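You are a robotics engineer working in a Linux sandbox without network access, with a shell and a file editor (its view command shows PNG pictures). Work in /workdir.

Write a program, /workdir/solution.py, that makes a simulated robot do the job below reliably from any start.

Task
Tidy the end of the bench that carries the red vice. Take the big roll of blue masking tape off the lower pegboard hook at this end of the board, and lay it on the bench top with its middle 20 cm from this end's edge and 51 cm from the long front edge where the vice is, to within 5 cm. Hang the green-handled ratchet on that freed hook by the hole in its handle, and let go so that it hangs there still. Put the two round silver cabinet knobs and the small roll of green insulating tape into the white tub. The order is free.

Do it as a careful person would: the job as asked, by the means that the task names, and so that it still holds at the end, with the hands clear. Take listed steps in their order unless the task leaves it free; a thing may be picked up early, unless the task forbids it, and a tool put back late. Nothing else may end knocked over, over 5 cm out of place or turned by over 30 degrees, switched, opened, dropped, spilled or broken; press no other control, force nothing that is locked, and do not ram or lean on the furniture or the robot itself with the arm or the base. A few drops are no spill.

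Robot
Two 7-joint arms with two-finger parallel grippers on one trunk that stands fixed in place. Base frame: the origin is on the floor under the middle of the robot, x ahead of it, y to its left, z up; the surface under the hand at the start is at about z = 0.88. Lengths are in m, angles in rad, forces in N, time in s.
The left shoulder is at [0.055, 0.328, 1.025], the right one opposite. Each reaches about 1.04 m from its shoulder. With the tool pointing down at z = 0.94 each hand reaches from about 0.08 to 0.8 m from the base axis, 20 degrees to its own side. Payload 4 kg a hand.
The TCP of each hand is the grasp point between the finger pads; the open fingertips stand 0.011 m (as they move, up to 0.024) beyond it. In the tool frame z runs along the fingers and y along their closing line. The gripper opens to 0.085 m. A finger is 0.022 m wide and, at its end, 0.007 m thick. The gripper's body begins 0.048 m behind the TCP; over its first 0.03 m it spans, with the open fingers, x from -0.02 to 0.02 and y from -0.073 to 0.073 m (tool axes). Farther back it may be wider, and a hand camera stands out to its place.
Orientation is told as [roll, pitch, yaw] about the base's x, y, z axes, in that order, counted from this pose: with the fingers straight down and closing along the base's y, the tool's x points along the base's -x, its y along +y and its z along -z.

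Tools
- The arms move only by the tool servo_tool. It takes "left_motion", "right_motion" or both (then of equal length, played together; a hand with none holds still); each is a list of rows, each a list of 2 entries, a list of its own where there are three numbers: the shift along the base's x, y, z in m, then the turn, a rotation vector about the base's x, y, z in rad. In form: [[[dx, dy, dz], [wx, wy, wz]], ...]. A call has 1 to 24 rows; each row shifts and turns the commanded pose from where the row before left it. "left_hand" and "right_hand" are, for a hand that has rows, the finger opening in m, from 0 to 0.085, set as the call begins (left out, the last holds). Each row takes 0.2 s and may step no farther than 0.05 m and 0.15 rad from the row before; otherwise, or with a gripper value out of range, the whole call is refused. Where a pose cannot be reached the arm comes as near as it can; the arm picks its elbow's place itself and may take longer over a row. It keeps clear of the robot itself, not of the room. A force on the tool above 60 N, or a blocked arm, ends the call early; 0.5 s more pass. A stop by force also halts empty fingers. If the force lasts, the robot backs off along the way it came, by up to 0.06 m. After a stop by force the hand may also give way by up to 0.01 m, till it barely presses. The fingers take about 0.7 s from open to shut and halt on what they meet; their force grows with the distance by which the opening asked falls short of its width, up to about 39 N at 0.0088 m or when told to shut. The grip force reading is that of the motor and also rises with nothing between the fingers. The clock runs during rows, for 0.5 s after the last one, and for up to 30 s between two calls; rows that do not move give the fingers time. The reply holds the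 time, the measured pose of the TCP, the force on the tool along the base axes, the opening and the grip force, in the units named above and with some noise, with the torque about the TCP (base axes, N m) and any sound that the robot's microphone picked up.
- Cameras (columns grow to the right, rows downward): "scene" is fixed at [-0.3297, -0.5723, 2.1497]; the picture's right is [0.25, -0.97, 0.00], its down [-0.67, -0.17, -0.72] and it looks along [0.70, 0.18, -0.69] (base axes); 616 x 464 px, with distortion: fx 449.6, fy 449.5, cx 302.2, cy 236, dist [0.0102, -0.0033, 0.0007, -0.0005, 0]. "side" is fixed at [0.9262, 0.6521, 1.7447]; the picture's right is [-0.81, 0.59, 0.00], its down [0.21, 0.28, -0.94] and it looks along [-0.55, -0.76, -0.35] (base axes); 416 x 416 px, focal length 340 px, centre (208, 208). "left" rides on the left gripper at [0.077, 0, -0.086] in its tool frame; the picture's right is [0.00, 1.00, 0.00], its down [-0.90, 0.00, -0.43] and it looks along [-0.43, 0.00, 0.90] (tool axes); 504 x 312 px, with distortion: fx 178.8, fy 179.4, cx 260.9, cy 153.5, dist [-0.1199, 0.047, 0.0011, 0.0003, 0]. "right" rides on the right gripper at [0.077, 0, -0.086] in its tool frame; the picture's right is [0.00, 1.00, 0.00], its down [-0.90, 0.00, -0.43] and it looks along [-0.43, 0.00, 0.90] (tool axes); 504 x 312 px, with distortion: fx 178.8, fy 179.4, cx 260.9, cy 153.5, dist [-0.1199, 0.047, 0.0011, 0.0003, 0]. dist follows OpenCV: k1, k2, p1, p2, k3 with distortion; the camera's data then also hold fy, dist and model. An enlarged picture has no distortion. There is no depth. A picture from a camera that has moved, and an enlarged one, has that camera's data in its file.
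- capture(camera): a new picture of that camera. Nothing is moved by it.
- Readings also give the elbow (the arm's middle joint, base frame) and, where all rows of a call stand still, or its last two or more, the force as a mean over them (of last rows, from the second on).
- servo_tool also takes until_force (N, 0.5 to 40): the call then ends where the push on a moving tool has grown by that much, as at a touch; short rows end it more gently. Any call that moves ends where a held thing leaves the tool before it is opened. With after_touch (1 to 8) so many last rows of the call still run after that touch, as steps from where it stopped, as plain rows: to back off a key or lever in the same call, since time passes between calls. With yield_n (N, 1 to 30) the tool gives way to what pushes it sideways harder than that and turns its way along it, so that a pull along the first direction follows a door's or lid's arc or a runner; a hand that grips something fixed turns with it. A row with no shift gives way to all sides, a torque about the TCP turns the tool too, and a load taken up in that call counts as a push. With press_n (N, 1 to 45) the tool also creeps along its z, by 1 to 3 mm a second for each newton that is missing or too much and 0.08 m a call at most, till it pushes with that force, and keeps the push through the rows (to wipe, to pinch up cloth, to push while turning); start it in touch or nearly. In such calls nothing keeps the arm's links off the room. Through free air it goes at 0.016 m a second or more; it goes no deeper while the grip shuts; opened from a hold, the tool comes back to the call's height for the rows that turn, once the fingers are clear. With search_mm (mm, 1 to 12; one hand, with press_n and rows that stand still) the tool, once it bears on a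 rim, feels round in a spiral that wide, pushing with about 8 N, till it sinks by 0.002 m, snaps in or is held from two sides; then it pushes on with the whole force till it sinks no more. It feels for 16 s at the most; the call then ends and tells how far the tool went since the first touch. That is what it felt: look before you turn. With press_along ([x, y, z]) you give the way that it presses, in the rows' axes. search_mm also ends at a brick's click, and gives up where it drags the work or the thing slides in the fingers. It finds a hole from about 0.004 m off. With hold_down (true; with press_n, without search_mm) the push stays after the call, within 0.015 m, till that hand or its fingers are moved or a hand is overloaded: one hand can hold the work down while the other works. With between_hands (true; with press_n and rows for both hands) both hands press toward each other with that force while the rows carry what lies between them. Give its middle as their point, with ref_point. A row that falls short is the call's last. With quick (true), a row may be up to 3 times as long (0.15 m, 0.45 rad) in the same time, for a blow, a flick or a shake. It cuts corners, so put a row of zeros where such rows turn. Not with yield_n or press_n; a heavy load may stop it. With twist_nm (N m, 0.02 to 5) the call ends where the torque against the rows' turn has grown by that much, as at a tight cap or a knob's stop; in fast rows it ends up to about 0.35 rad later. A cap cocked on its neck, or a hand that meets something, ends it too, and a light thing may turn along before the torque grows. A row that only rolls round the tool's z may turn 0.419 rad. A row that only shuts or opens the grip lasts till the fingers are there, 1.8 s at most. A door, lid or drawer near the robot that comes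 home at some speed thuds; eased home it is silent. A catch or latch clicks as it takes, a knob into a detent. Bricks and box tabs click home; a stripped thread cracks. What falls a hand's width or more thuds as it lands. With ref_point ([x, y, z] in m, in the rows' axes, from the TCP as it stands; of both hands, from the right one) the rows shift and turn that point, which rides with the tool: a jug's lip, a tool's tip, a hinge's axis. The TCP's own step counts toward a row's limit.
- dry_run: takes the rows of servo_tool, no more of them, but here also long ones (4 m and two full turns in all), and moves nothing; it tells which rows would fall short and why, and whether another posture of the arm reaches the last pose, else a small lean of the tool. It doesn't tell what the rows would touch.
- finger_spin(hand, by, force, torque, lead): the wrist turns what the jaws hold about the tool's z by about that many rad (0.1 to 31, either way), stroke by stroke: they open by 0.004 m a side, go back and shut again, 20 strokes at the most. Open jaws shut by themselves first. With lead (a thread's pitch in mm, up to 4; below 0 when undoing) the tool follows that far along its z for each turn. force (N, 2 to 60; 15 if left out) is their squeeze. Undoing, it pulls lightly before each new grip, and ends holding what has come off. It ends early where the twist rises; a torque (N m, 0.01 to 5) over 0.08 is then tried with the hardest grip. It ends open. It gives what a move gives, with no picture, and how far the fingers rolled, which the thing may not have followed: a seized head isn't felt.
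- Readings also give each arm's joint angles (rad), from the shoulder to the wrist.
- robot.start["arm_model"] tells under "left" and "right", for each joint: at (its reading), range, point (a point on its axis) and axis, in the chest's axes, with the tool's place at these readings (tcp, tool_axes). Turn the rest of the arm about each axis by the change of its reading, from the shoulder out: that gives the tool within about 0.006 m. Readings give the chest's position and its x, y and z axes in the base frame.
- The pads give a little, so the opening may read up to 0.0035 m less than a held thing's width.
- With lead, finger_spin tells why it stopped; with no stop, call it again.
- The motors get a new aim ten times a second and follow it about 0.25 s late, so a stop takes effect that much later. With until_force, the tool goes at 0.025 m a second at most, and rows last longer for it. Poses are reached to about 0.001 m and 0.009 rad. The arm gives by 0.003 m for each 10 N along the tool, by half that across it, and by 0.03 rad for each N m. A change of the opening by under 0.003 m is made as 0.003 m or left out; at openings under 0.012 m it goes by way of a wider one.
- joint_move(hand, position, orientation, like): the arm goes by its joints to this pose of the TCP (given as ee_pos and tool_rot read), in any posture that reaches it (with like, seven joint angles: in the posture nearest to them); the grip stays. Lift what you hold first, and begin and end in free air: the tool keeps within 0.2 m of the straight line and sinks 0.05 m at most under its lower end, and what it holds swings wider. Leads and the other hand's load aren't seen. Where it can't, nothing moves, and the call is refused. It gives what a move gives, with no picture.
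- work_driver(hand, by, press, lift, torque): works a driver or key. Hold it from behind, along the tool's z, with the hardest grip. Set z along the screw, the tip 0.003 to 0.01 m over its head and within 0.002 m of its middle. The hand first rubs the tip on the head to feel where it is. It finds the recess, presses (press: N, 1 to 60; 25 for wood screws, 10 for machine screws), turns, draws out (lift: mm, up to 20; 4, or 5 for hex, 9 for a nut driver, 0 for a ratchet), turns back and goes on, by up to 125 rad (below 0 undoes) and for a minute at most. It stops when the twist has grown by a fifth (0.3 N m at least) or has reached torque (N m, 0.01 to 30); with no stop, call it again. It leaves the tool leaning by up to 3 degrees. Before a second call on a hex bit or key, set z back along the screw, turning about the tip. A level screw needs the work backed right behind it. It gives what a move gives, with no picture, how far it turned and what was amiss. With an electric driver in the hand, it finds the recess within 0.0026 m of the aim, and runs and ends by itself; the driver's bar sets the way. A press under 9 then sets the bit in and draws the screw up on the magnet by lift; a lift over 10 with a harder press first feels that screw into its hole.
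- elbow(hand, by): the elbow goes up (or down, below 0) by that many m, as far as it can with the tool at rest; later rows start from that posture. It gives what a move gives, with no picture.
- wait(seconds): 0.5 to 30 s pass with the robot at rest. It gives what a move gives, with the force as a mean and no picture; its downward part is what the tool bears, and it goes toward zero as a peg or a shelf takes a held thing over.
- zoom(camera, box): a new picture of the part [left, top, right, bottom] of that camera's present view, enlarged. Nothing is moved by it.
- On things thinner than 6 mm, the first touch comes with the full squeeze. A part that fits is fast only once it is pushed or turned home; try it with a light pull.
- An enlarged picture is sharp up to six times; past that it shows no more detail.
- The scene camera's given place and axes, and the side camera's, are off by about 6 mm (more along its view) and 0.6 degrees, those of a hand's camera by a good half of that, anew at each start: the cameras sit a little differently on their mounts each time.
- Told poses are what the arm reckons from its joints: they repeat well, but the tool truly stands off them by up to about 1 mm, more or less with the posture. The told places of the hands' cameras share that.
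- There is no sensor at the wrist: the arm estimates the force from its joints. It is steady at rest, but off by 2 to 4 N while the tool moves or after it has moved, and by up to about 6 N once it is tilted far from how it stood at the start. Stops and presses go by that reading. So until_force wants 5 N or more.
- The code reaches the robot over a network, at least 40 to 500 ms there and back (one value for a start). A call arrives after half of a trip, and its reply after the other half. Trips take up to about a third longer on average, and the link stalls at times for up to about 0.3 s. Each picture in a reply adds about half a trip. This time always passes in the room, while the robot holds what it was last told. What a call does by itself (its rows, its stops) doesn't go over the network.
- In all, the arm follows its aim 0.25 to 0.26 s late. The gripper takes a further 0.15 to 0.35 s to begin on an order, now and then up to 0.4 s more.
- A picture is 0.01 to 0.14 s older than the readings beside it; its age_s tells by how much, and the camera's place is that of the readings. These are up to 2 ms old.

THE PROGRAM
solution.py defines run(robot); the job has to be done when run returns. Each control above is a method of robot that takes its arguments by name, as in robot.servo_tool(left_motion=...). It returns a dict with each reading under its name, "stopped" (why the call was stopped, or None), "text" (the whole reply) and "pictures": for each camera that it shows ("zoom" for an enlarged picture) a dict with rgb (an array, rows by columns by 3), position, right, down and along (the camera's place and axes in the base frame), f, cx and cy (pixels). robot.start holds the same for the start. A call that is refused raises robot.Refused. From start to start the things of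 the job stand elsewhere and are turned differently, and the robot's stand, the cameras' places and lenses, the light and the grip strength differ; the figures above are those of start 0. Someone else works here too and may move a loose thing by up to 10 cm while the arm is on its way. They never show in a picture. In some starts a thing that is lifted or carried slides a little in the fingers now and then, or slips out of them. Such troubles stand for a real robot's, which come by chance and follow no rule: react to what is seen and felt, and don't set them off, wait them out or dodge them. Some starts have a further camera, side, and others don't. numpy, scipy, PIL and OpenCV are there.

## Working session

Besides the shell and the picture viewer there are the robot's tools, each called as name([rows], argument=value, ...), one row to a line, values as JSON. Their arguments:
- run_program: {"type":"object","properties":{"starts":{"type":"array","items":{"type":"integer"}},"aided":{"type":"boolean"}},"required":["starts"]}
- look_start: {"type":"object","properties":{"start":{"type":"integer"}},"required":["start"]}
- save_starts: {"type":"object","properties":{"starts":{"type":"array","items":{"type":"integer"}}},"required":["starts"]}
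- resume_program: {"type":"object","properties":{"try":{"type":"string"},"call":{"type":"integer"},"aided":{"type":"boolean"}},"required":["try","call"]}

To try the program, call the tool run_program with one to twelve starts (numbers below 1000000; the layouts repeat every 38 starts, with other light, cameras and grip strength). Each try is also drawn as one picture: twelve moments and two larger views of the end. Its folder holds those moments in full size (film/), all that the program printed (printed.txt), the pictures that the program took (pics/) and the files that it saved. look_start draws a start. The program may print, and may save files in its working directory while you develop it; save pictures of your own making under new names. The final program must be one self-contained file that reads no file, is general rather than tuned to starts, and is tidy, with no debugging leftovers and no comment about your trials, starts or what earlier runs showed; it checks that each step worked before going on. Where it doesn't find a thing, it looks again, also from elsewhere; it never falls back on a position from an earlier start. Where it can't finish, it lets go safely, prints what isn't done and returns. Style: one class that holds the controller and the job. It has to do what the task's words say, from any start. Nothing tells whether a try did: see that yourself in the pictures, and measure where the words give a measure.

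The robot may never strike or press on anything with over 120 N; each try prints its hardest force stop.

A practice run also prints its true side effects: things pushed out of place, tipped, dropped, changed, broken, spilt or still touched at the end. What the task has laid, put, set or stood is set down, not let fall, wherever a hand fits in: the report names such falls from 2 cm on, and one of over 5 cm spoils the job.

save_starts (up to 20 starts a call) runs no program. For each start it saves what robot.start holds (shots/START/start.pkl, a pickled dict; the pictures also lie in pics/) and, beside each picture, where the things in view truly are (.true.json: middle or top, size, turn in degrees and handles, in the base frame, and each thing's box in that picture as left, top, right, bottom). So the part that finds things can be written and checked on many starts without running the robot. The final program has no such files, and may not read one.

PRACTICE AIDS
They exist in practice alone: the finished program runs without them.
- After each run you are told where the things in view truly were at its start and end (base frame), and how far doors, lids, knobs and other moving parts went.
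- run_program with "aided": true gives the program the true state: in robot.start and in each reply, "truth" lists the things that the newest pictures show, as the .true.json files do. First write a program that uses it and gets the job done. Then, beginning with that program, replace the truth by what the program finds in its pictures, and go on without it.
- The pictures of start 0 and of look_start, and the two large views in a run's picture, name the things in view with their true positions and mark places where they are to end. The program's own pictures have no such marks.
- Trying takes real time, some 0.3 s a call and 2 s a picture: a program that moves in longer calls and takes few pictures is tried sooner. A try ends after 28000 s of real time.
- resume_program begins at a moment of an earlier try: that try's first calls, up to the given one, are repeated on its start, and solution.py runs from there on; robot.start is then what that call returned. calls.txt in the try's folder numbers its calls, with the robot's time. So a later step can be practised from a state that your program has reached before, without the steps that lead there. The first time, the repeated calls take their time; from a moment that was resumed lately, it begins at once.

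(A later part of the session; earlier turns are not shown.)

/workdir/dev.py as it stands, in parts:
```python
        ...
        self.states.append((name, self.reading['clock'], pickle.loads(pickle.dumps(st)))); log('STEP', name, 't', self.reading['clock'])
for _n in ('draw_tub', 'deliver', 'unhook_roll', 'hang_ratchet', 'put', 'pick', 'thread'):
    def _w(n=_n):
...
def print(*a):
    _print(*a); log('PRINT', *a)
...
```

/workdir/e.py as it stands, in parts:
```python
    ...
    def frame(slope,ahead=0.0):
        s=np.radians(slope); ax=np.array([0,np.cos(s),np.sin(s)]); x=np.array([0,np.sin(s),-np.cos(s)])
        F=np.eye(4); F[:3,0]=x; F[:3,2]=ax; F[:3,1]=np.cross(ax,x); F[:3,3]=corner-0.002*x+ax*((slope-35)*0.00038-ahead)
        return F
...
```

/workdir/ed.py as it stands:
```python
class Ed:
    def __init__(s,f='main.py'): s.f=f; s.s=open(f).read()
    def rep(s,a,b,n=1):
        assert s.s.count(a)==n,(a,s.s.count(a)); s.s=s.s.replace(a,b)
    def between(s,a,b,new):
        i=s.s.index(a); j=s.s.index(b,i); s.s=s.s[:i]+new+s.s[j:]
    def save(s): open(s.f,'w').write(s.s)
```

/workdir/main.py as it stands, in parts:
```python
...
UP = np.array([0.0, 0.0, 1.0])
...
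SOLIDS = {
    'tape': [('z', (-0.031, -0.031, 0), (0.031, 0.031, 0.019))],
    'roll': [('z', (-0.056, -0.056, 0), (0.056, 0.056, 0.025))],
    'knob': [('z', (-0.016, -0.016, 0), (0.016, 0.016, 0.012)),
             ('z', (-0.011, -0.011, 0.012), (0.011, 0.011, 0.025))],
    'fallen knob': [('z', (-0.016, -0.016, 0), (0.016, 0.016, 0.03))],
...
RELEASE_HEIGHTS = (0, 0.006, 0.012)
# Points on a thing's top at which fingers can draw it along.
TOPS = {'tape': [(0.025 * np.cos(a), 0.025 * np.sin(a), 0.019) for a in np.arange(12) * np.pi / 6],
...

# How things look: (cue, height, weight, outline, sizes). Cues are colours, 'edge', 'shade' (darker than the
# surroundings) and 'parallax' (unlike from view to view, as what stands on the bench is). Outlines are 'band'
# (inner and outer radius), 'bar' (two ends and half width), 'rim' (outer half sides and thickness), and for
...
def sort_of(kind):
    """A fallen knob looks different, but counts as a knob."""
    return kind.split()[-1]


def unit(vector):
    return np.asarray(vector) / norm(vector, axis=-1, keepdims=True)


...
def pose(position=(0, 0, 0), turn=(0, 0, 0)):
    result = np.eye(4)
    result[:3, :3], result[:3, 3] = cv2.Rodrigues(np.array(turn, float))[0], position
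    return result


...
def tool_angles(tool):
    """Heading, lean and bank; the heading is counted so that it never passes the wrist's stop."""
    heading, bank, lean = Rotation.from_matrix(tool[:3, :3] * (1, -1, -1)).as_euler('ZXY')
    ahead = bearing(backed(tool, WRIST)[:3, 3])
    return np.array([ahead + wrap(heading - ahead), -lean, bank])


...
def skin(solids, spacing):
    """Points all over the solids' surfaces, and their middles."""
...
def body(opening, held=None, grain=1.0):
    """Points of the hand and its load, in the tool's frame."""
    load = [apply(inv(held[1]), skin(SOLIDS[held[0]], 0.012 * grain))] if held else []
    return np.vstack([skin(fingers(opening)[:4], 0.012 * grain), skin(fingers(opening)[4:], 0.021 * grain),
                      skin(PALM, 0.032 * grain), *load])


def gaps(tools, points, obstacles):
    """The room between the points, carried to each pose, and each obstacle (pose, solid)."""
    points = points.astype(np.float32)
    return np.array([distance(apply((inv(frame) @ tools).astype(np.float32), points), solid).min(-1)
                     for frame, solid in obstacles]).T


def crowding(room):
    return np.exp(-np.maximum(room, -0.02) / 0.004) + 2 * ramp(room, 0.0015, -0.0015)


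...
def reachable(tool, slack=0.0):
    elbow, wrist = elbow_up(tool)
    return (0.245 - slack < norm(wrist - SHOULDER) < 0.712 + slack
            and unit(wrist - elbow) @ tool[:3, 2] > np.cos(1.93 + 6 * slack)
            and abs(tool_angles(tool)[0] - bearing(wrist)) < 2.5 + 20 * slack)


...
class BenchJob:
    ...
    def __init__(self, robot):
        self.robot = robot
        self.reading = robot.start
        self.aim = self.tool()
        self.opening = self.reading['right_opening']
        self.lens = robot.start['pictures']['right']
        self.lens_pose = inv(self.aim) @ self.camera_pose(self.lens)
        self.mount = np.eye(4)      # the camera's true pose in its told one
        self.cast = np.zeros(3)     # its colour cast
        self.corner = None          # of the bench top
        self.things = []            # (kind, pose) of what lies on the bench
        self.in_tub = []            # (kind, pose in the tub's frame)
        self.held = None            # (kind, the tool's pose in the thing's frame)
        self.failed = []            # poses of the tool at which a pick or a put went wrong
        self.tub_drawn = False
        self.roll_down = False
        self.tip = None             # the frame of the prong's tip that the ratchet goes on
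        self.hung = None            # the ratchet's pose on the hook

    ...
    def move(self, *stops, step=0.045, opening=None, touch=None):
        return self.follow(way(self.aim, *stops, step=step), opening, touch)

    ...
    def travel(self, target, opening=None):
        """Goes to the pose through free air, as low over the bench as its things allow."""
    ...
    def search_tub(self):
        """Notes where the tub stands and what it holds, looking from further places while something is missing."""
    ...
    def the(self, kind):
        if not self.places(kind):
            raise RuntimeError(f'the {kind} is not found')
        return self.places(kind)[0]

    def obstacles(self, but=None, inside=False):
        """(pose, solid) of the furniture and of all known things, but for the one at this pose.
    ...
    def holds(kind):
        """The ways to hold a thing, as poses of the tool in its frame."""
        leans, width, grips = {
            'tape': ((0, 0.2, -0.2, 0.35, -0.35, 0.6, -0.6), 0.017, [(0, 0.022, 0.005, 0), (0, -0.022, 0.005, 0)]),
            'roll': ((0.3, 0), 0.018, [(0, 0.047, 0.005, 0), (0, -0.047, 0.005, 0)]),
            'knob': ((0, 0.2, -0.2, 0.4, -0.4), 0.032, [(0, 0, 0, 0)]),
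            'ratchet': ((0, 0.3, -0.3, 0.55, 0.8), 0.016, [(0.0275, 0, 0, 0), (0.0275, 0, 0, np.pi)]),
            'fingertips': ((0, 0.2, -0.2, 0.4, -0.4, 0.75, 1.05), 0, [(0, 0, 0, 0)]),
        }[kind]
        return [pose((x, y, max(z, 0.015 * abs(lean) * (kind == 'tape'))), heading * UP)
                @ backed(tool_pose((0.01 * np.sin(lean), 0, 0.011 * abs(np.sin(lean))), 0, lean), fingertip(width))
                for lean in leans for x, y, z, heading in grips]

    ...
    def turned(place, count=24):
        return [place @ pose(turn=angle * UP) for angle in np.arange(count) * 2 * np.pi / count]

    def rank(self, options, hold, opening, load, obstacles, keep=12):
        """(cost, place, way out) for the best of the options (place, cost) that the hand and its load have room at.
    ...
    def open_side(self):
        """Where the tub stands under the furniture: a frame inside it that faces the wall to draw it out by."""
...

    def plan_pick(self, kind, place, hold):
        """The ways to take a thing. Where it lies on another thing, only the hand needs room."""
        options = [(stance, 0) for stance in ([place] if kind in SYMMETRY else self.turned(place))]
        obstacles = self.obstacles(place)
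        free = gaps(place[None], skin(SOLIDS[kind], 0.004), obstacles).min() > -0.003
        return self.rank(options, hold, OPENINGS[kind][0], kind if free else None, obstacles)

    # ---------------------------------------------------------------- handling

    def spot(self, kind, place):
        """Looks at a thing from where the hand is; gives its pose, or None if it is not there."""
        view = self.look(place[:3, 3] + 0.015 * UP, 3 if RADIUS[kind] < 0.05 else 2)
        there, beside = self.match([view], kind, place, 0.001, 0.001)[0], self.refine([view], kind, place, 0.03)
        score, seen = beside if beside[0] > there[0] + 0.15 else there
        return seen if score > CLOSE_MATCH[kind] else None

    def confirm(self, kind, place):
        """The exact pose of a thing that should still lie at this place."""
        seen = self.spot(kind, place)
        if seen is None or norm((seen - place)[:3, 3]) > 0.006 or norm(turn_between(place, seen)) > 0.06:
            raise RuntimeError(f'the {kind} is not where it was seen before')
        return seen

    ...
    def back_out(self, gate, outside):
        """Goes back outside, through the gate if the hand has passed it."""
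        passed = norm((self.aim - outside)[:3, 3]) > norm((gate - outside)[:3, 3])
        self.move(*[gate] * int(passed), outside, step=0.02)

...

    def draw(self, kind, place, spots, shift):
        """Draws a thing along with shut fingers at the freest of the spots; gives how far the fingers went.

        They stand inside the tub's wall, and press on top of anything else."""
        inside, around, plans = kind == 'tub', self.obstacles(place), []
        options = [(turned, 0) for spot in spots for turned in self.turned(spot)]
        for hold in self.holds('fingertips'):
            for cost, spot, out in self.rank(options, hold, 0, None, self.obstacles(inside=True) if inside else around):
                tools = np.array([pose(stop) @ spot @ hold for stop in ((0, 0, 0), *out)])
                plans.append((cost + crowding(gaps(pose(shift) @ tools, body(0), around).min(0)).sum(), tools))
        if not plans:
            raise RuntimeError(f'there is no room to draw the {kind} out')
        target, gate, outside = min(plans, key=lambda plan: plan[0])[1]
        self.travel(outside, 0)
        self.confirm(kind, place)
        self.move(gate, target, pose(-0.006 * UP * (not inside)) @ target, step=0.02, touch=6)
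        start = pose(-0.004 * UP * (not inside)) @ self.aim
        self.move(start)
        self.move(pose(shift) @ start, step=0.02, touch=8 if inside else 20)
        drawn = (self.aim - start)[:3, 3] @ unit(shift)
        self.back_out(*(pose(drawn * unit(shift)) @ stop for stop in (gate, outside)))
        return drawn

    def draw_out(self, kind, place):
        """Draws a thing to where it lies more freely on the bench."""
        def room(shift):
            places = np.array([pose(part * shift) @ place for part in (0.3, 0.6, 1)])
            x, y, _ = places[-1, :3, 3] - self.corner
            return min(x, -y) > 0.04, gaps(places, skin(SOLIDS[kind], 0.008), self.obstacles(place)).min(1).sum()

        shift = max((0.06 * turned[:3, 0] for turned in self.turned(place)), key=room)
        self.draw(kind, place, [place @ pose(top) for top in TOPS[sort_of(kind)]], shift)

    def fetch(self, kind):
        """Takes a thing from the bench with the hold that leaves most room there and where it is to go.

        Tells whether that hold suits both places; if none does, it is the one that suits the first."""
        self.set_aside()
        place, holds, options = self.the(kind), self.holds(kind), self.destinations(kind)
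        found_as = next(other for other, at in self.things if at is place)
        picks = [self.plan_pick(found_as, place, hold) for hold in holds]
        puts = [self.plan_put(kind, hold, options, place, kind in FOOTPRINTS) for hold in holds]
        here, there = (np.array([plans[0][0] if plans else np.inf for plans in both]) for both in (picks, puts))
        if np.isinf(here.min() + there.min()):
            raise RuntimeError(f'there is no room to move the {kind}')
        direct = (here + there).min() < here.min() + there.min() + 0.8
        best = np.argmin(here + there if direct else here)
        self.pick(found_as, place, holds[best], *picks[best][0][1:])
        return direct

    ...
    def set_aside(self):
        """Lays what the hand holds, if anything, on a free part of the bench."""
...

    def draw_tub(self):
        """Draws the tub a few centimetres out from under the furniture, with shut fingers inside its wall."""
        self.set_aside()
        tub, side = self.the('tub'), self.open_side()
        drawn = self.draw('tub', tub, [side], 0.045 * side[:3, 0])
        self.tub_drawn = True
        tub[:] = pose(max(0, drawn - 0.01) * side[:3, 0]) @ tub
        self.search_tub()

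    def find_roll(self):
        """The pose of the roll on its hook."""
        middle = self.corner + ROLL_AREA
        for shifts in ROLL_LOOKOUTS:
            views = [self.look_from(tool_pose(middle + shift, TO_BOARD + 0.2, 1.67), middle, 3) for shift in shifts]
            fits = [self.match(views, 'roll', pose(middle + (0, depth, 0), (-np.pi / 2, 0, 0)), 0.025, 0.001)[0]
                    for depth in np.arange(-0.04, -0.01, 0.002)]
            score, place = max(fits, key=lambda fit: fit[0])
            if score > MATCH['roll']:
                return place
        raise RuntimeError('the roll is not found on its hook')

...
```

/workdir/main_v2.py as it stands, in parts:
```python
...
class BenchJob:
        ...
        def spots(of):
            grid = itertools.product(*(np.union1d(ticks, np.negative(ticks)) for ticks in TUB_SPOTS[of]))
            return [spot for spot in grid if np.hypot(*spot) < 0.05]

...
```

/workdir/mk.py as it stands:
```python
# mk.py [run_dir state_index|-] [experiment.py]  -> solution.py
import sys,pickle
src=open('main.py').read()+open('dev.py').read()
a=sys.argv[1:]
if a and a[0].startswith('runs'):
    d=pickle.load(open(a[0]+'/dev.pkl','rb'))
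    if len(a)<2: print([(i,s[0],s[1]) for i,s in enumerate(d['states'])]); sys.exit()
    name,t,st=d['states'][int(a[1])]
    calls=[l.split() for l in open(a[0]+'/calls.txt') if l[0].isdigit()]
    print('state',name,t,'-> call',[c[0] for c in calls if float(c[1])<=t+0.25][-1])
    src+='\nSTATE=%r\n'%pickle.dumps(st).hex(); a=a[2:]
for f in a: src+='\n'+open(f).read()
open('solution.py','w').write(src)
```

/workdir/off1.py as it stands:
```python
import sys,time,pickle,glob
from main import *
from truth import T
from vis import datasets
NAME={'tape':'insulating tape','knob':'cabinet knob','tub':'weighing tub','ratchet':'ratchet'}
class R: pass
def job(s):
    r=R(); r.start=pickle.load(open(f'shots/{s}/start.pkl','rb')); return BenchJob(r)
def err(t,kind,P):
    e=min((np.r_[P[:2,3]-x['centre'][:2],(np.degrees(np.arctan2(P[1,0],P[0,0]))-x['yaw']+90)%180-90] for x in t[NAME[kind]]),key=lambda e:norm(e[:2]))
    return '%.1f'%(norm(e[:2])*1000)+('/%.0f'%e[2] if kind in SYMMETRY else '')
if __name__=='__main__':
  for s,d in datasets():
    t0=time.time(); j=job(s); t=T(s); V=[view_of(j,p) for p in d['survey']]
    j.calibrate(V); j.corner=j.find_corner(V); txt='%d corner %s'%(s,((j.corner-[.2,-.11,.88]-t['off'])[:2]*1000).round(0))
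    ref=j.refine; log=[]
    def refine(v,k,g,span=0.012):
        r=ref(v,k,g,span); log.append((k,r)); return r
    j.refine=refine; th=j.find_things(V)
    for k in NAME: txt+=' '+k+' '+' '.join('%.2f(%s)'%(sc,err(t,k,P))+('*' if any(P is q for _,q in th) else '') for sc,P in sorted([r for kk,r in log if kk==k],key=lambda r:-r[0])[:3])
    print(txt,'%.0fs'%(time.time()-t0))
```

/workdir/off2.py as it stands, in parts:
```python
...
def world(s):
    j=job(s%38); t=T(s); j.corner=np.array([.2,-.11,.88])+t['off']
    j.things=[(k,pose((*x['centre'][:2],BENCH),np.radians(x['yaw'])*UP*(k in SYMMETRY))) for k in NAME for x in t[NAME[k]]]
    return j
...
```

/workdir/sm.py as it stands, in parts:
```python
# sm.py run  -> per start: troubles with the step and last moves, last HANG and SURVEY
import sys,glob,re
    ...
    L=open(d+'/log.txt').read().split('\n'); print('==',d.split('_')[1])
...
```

```bash
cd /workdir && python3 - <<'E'
from ed import Ed
e=Ed('main.py')
e.rep("'fingertips': ((0, 0.2, -0.2, 0.4, -0.4, 0.75, 1.05), 0,","'fingertips': ((0, 0.4, 0.75, 1.05), 0,")
e.rep('''"""The ways to hold a thing, as poses of the tool in its frame."""''','''"""The ways to hold a thing, or to set the fingertips on a spot, as poses of the tool in its frame."""''')
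e.between("# Points on a thing's top","\n# How things look",'''# Points on a thing's top at which the fingertips can draw it along.
TOPS = {'knob': [(0, 0, 0.025)], 'ratchet': [(-0.06, 0, 0.022), (-0.03, 0, 0.022), (0.083, 0, 0.032)],
        'tape': [(0.025 * np.cos(a), 0.025 * np.sin(a), 0.019) for a in np.arange(12) * np.pi / 6],
        'roll': [(0.047 * np.cos(a), 0.047 * np.sin(a), 0.025) for a in np.arange(12) * np.pi / 6]}
''')
e.between("    def draw(self, kind, place, spots, shift):","    def draw_out(self, kind, place):",'''    def draw(self, kind, place, spots, shift):
        """Draws a thing along with shut fingers at the freest of the spots; gives how far the fingers went.

        They stand inside the tub's wall, and press on top of anything else."""
        inside, around, plans = kind == 'tub', self.obstacles(place), []
        options = [(turned, 0) for spot in spots for turned in self.turned(spot)]
        for hold in self.holds('knob' if inside else 'fingertips'):
            for cost, spot, out in self.rank(options, hold, 0, None, self.obstacles(inside=True) if inside else around):
                tools = np.array([pose(stop) @ spot @ hold for stop in ((0, 0, 0), *out)])
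                plans.append((cost + crowding(gaps(pose(shift) @ tools, body(0), around).min(0)).sum(), tools))
        if not plans:
            raise RuntimeError(f'there is no room to draw the {kind} out')
        target, gate, outside = min(plans, key=lambda plan: plan[0])[1]
        press = pose(-0.004 * UP * (not inside))
        self.travel(outside, 0)
        self.confirm(kind, place)
        self.move(gate, target, press @ target, step=0.02, touch=6)
        start = self.aim
        if norm((start - target)[:3, 3]) < 0.008:
            self.move(press @ start)
            self.move(pose(shift) @ self.aim, step=0.02, touch=8 if inside else 20)
        drawn = (self.aim - start)[:3, 3] @ unit(shift)
        self.back_out(*(pose(drawn * unit(shift)) @ stop for stop in (gate, outside)))
        self.failed.append(target)
        return drawn

''')
e.rep('''        if np.isinf(here.min() + there.min()):
            raise RuntimeError(f'there is no room to move the {kind}')
''','''        if np.isinf(there.min()):
            raise RuntimeError(f'there is no room for the {kind} where it is to go')
        if here.min() > 4:
            self.draw_out(found_as, place)
            raise RuntimeError(f'the {kind} lay too cramped to be taken')
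''')
e.rep("# poses of the tool at which a pick or a put went wrong","# poses of the tool that are better not tried again")
e.save()
E
awk 'length>120' main.py; cat > off5.py <<'E'
from off2 import *
def one(s):
    j=world(s); out=[]
    for kind,p in j.things:
        if kind=='tub': continue
        out.append('%s%.1f'%(kind[0],min([pl[0][0] for h in j.holds(kind) for pl in [j.plan_pick(kind,p,h)] if pl],default=np.inf)))
    side=j.open_side()
    if side is not None:
        class Stop(Exception): pass
        def tr(o,*a): raise Stop(o)
        j.travel=tr
        try: j.draw_tub()
        except Stop as e: out.append('DRAW %s %s'%(e.args[0][:3,3].round(3),np.degrees(tool_angles(e.args[0])).round()))
        obs=j.obstacles(inside=True)
        c,t,o=min([(c,p@h,o) for h in j.holds('knob') for c,p,o in j.rank([(p,0) for p in j.turned(side)],h,0,None,obs)],key=lambda p:p[0])
        t=pose(o[1])@t; out.append('OLD %s %s'%(t[:3,3].round(3),np.degrees(tool_angles(t)).round()))
    return '%d:'%s+' '.join(out)
if __name__=='__main__':
    with Pool(2) as P: print(' | '.join(P.map(one,range(38))))
E
time python3 off5.py
```

```text
0:t0.0 k0.0 k0.0 r0.1 | 1:t0.1 k0.0 k0.0 r0.0 | 2:t0.0 k0.0 k0.0 r0.0 | 3:t0.0 k0.1 k0.0 r0.2 | 4:t0.0 k0.0 k0.0 r0.0 | 5:t0.0 k0.2 k0.0 r1.0 | 6:t0.1 k0.0 k0.0 r0.0 | 7:t0.0 k0.0 k0.0 r0.2 | 8:t0.0 k0.0 k0.9 r0.0 | 9:t0.0 k0.0 k0.0 r0.0 | 10:t0.0 k0.3 k0.8 r0.0 | 11:t0.0 k0.0 k0.1 r1.7 DRAW [ 0.653 -0.254  1.017] [55. -0.  0.] OLD [ 0.653 -0.254  1.017] [55. -0.  0.] | 12:t0.0 k0.0 k0.0 r0.0 | 13:t0.0 k0.2 k0.0 r0.0 | 14:t0.2 k0.0 k0.0 r0.0 | 15:t0.0 k0.1 k0.0 r0.0 | 16:t0.0 k0.0 k0.0 r0.1 | 17:t0.0 k0.0 k0.0 r0.3 | 18:t0.0 k0.0 k0.0 r0.0 DRAW [ 0.65  -0.26   1.017] [83. -0.  0.] OLD [ 0.65  -0.26   1.017] [83. -0.  0.] | 19:t0.0 k3.7 k0.0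 r0.0 | 20:t0.3 k0.1 k0.0 r0.0 DRAW [ 0.568 -0.327  1.017] [117. -11.   0.] OLD [ 0.568 -0.327  1.017] [117. -11.   0.] | 21:t0.0 k0.0 k0.0 r0.1 | 22:t0.0 k0.0 k0.0 r0.0 | 23:t0.1 k0.0 k0.0 r0.1 | 24:t0.4 k0.1 k0.0 r0.1 DRAW [ 0.576 -0.315  1.017] [ 87. -11.   0.] OLD [ 0.576 -0.315  1.017] [ 87. -11.   0.] | 25:t0.0 k0.0 k0.0 r0.0 | 26:t1.7 k0.0 k0.2 r0.0 | 27:t0.0 k0.0 k0.0 r0.0 | 28:t0.0 k0.0 k0.0 r0.2 | 29:t0.0 k0.0 k0.0 r0.0 | 30:t0.0 k0.1 k0.5 r0.0 | 31:t0.0 k0.1 k0.0 r0.2 | 32:t0.0 k0.0 k0.0 r0.0 DRAW [ 0.584 -0.267  1.017] [122.  -0.   0.] OLD [ 0.584 -0.267  1.017] [122.  -0.   0.] | 33:t0.0 k0.0 k0.2 r0.0 | 34:t0.0 k0.0 k0.0 r0.1 | 35:t0.0 k0.0 k0.0 r0.0 | 36:t0.1 k0.0 k0.0 r0.0 | 37:t0.0 k0.0 k0.0 r0.0
real	3m47.305s
user	4m36.444s
sys	1m58.532s
```

```bash
cd /workdir && python3 - <<'E'
from ed import Ed
e=Ed('main.py')
e.between("    def draw(self, kind, place, spots, shift):","    def fetch(self, kind):",'''    def draw_out(self, kind, place):
        """Draws a thing to where it lies more freely on the bench, with shut fingers pressed on its top."""
        def room(shift):
            places = np.array([pose(part * shift) @ place for part in (0.3, 0.6, 1)])
            x, y, _ = places[-1, :3, 3] - self.corner
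            return min(x, -y) > 0.04, gaps(places, skin(SOLIDS[kind], 0.008), obstacles).min(1).sum()

        obstacles, press = self.obstacles(place), pose(-0.004 * UP)
        shift = max((0.06 * turned[:3, 0] for turned in self.turned(place)), key=room)
        tops = [place @ pose(top) for top in TOPS[sort_of(kind)]]
        target, gate, outside = self.plan_draw(place, tops, self.holds('fingertips'), obstacles, shift)
        self.travel(outside, 0)
        self.confirm(kind, place)
        self.failed.append(target)
        self.move(gate, target, press @ target, step=0.02, touch=6)
        if norm((self.aim - target)[:3, 3]) < 0.008:
            self.move(press @ self.aim)
            self.move(pose(shift) @ self.aim, step=0.02, touch=20)
            drawn = pose((self.aim - target)[:3, 3] * (1, 1, 0))
            gate, outside = drawn @ gate, drawn @ outside
        self.back_out(gate, outside)

''')
e.rep('''    # ---------------------------------------------------------------- handling
''','''    def plan_draw(self, place, spots, holds, obstacles, shift):
        """Target, gate and outside pose for shut fingers that are to draw a thing along by one of its spots."""
        options, plans = [(turned, 0) for spot in spots for turned in self.turned(spot)], []
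        for hold in holds:
            for cost, spot, way_out in self.rank(options, hold, 0, None, obstacles):
                tools = np.array([pose(stop) @ spot @ hold for stop in ((0, 0, 0), *way_out)])
                room = gaps(pose(shift) @ tools, body(0), self.obstacles(place)).min(0)
                plans.append((cost + crowding(room).sum(), tools))
        if not plans:
            raise RuntimeError('there is no room to draw the thing out')
        return min(plans, key=lambda plan: plan[0])[1]

    # ---------------------------------------------------------------- handling
''')
e.between("    def draw_tub(self):","    def find_roll(self):",'''    def draw_tub(self):
        """Draws the tub a few centimetres out from under the furniture, with shut fingers inside its wall."""
        self.set_aside()
        tub, side = self.the('tub'), self.open_side()
        shift = 0.045 * side[:3, 0]
        target, gate, outside = self.plan_draw(tub, [side], self.holds('knob'), self.obstacles(inside=True), shift)
        self.travel(outside, 0)
        self.confirm('tub', tub)
        self.tub_drawn = True
        self.move(gate, target, pose(shift) @ target, step=0.02, touch=8)
        drawn = pose(max(0, (self.aim - target)[:3, 3] @ side[:3, 0] - 0.01) * side[:3, 0])
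        self.back_out(drawn @ gate, drawn @ outside)
        tub[:] = drawn @ tub
        self.search_tub()

''')
e.save()
E
awk 'length>120' main.py; wc -l main.py; sed -i "s/'draw_tub', 'deliver'/'draw_tub', 'draw_out', 'deliver'/" dev.py; python3 mk.py runs/066_start3 2
```

```text
1271 main.py
state deliver tape 171.5 -> call 70
```

resume_program(try="066_start3", call=70)

```text
start 3: the program ran to its end; ended at 764 s after 222 calls; force stops 0; side effects: none; picture: runs/070_start3/film.png
truly, at the start (base frame, m): masking tape middle [0.452, -0.844, 1.591], turned -11.0 degrees; ratchet middle [0.569, -0.563, 0.896], turned 174.0 degrees; bottom right pegboard hook top [0.452, -0.811, 1.629], turned 180.0 degrees; insulating tape middle [0.605, -0.369, 0.889], turned -24.0 degrees; weighing tub inside top [0.675, -0.234, 0.883], turned -179.0 degrees; cabinet knob middle [0.487, -0.228, 0.892], turned -162.0 degrees; cabinet knob middle [0.296, -0.624, 0.892], turned -156.0 degrees; vice jaw middle [0.39, -0.147, 0.958], slid to 0.0 (shut 0.0, open 0.064); vice screw handle middle [0.366, -0.057, 0.93], turned to 0.0 degrees (shut 0.0, open 3840.0); weighing tub middle [0.675, -0.234, 0.905], turned -179.0 degrees
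truly, at the end (base frame, m): masking tape middle [0.447, -0.669, 0.892], turned -72.0 degrees; ratchet middle [0.439, -0.717, 1.573], turned 92.0 degrees; bottom right pegboard hook top [0.452, -0.811, 1.629], turned 180.0 degrees; insulating tape middle [0.698, -0.251, 0.893], turned -26.0 degrees; weighing tub inside top [0.675, -0.234, 0.883], turned -179.0 degrees; cabinet knob middle [0.674, -0.204, 0.896], turned 122.0 degrees; cabinet knob middle [0.641, -0.245, 0.896], turned -67.0 degrees; vice jaw middle [0.39, -0.147, 0.958], slid to 0.0 (shut 0.0, open 0.064); weighing tub middle [0.675, -0.234, 0.905], turned -179.0 degrees; vice screw handle middle [0.366, -0.057, 0.93], turned to 0.0 degrees (shut 0.0, open 3840.0); bench grinder wheels middle [0.82, -0.48, 1.005], turned to 0.0 degrees (shut 0.0, open 180.0)
truly, parts that move: vice jaw slides from 0 (shut) to 64 (open) mm: 0 at the start, 0 to 0 on the way, 0 at the end; vice screw handle turns from 0 (shut) to 3840 (open) degrees: 0 at the start, 0 to 0 on the way, 0 at the end; bench grinder wheels turns from 0 (shut) to 180 (open) degrees: 0 at the start, 0 to 0 on the way, 0 at the end; bench grinder switch turns from -7 (shut) to 7 (open) degrees: -7 at the start, -7 to -7 on the way, -7 at the end
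Trouble: the arm fell short.
Trouble: the ratchet slipped from the fingers.
The job is done.
```

```bash
cd /workdir; cp main.py main_v8.py; python3 sm.py 070; grep -n "STEP\|PRINT\|SURVEY" runs/070_start3/log.txt | cut -c1-250 | head -20; grep -B6 -m1 "PRINT" runs/070_start3/log.txt | cut -c1-520
```

```text
== start3
   Trouble: the arm fell short. | draw_out tape t 265.0 | t=313.6 (0.5480 -0.3563 0.9554) hlb [1.0, 60.0, 0.0] w 0.0
   Trouble: the ratchet slipped from the fingers. | pick ratchet t 502.8 | t=523.6 (0.4825 -0.5539 0.9918) hlb [-5.0, 32.0, 0.0] w 0.0
   view 68 score 1.06 hole [ -2.3  -6.3 -14.2] swing 1 | caught ['T'] | corner (0.2490 -0.1610) tub(0.6750 -0.2350) roll(0.4460 -0.6690) tub: ['tape', 'knob', 'knob']
26:SURVEY corner (0.2490 -0.1610 0.8800) tub(0.6750 -0.2340 0.8800) yaw 0.6 ratchet(0.5680 -0.5631 0.8800) yaw 174.8 tape(0.6900 -0.3980 0.8800) yaw -89.5 knob(0.4870 -0.2290 0.8800) yaw -89.5 knob(0.2950 -0.6250 0.8800) yaw -89.5 tub: []
27:STEP deliver tape t 265.0
28:STEP draw_out tape t 265.0
43:PRINT Trouble: the arm fell short.
56:SURVEY corner (0.2490 -0.1610 0.8800) tub(0.6750 -0.2350 0.8800) yaw 0.6 ratchet(0.5680 -0.5631 0.8800) yaw 174.8 tape(0.6380 -0.3540 0.8800) yaw -89.4 knob(0.4870 -0.2290 0.8800) yaw -89.4 knob(0.2950 -0.6250 0.8800) yaw -89.4 tub: []
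57:STEP deliver tape t 366.8
58:STEP pick tape t 366.8
64:STEP put  t 408.6
73:STEP deliver knob t 426.7
74:STEP pick knob t 426.7
80:STEP put  t 446.4
89:STEP deliver knob t 464.9
90:STEP pick knob t 464.9
96:STEP put  t 486.0
105:STEP deliver ratchet t 502.8
106:STEP pick ratchet t 502.8
112:PRINT Trouble: the ratchet slipped from the fingers.
125:SURVEY corner (0.2490 -0.1610 0.8800) tub(0.6750 -0.2340 0.8800) yaw 0.7 ratchet(0.5249 -0.5598 0.8800) yaw 174.2 tub: ['tape', 'knob', 'knob']
126:STEP deliver ratchet t 562.0
127:STEP pick ratchet t 562.0
left_contact_force: [-1.0, 0.0, -0.6]
left_torque: [-0.21, -0.14, -0.02]
left_opening: 0.0853
left_gripper_force: 0.0
left_joint angles: [-1.862, -0.264, -1.449, 1.567, -0.262, 1.606, -2.731]
left_elbow: [0.083, 0.216,
PRINT Trouble: the arm fell short.
```

```bash
cd /workdir && sed -n 28,36p runs/070_start3/log.txt | cut -c1-250
```

```text
STEP draw_out tape t 265.0
  mv t=301.6 (0.5643 -0.3985 0.9704) hlb [1.0, 60.0, -0.0] err [-1.8  0.6  0.2] w 0.0 F [-1.7, -3.0, 0.2] q [-0.7, 0.4, -0.5, 2.4, 0.1, -0.7, 0.2] el 1.41  
SPOT tape view 21 score 0.63 (0.6880 -0.3980 0.8800) yaw -89.5 shift [-2. -0.]
  mv t=307.5 (0.6519 -0.4003 0.9193) hlb [0.0, 60.0, -0.0] err [-0.9 -2.   2.8] w 0.0 F [-3.5, -3.6, 0.3] q [-0.5, 0.7, -0.4, 2.2, 0.0, -0.7, 0.3] el 1.36 stopped in row 7 (right hand): the force on the tool changed by as much as was asked; the  
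  mv t=308.5 (0.6519 -0.4003 0.9190) hlb [0.0, 61.0, -0.0] err [0.  0.  3.7] w 0.0 F [-3.7, -4.4, 4.8] q [-0.5, 0.7, -0.4, 2.2, 0.1, -0.7, 0.3] el 1.36  
  mv t=311.6 (0.6097 -0.3549 0.9189) hlb [1.0, 61.0, 0.0] err [0.6 3.3 3.6] w 0.0 F [-2.8, -1.2, 4.4] q [-0.4, 0.6, -0.4, 2.4, -0.1, -0.9, 0.3] el 1.37  
  mv t=313.6 (0.5480 -0.3563 0.9554) hlb [1.0, 60.0, 0.0] err [ 25.6   2.7 -14.8] w 0.0 F [-3.0, -1.7, -0.4] q [-0.7, 0.5, -0.7, 2.5, -0.1, -0.8, 0.4] el 1.40  clock: 313.6
left_ee_pos: [0.3737, 0.3352, 1.1294]
left_tool_rot: [0.0, 0.0, 0.0]
```

```bash
cd /workdir && python3 - <<'E'
from ed import Ed
e=Ed('main.py')
e.rep('''                room = gaps(pose(shift) @ tools, body(0), self.obstacles(place)).min(0)
                plans.append((cost + crowding(room).sum(), tools))
''','''                drawn = pose(shift) @ tools
                room = gaps(drawn, body(0), self.obstacles(place)).min(0)
                plans.append((cost + crowding(room).sum() + (not reachable(drawn[-1], 0.008)), tools))
''')
e.save()
E
sed -i 's/P.map(one,range(38))/P.map(one,list(map(int,sys.argv[1:])))/' off5.py; python3 off5.py 11 18 20 24 32; python3 mk.py; cp main.py main_v8.py
```

```text
11:t0.0 k0.0 k0.1 r1.7 DRAW [ 0.653 -0.254  1.017] [55. -0.  0.] OLD [ 0.653 -0.254  1.017] [55. -0.  0.] | 18:t0.0 k0.0 k0.0 r0.0 DRAW [ 0.65  -0.26   1.017] [83. -0.  0.] OLD [ 0.65  -0.26   1.017] [83. -0.  0.] | 20:t0.3 k0.1 k0.0 r0.0 DRAW [ 0.568 -0.327  1.017] [117. -11.   0.] OLD [ 0.568 -0.327  1.017] [117. -11.   0.] | 24:t0.4 k0.1 k0.0 r0.1 DRAW [ 0.576 -0.315  1.017] [ 87. -11.   0.] OLD [ 0.576 -0.315  1.017] [ 87. -11.   0.] | 32:t0.0 k0.0 k0.0 r0.0 DRAW [ 0.584 -0.267  1.017] [122.  -0.   0.] OLD [ 0.584 -0.267  1.017] [122.  -0.   0.]
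```

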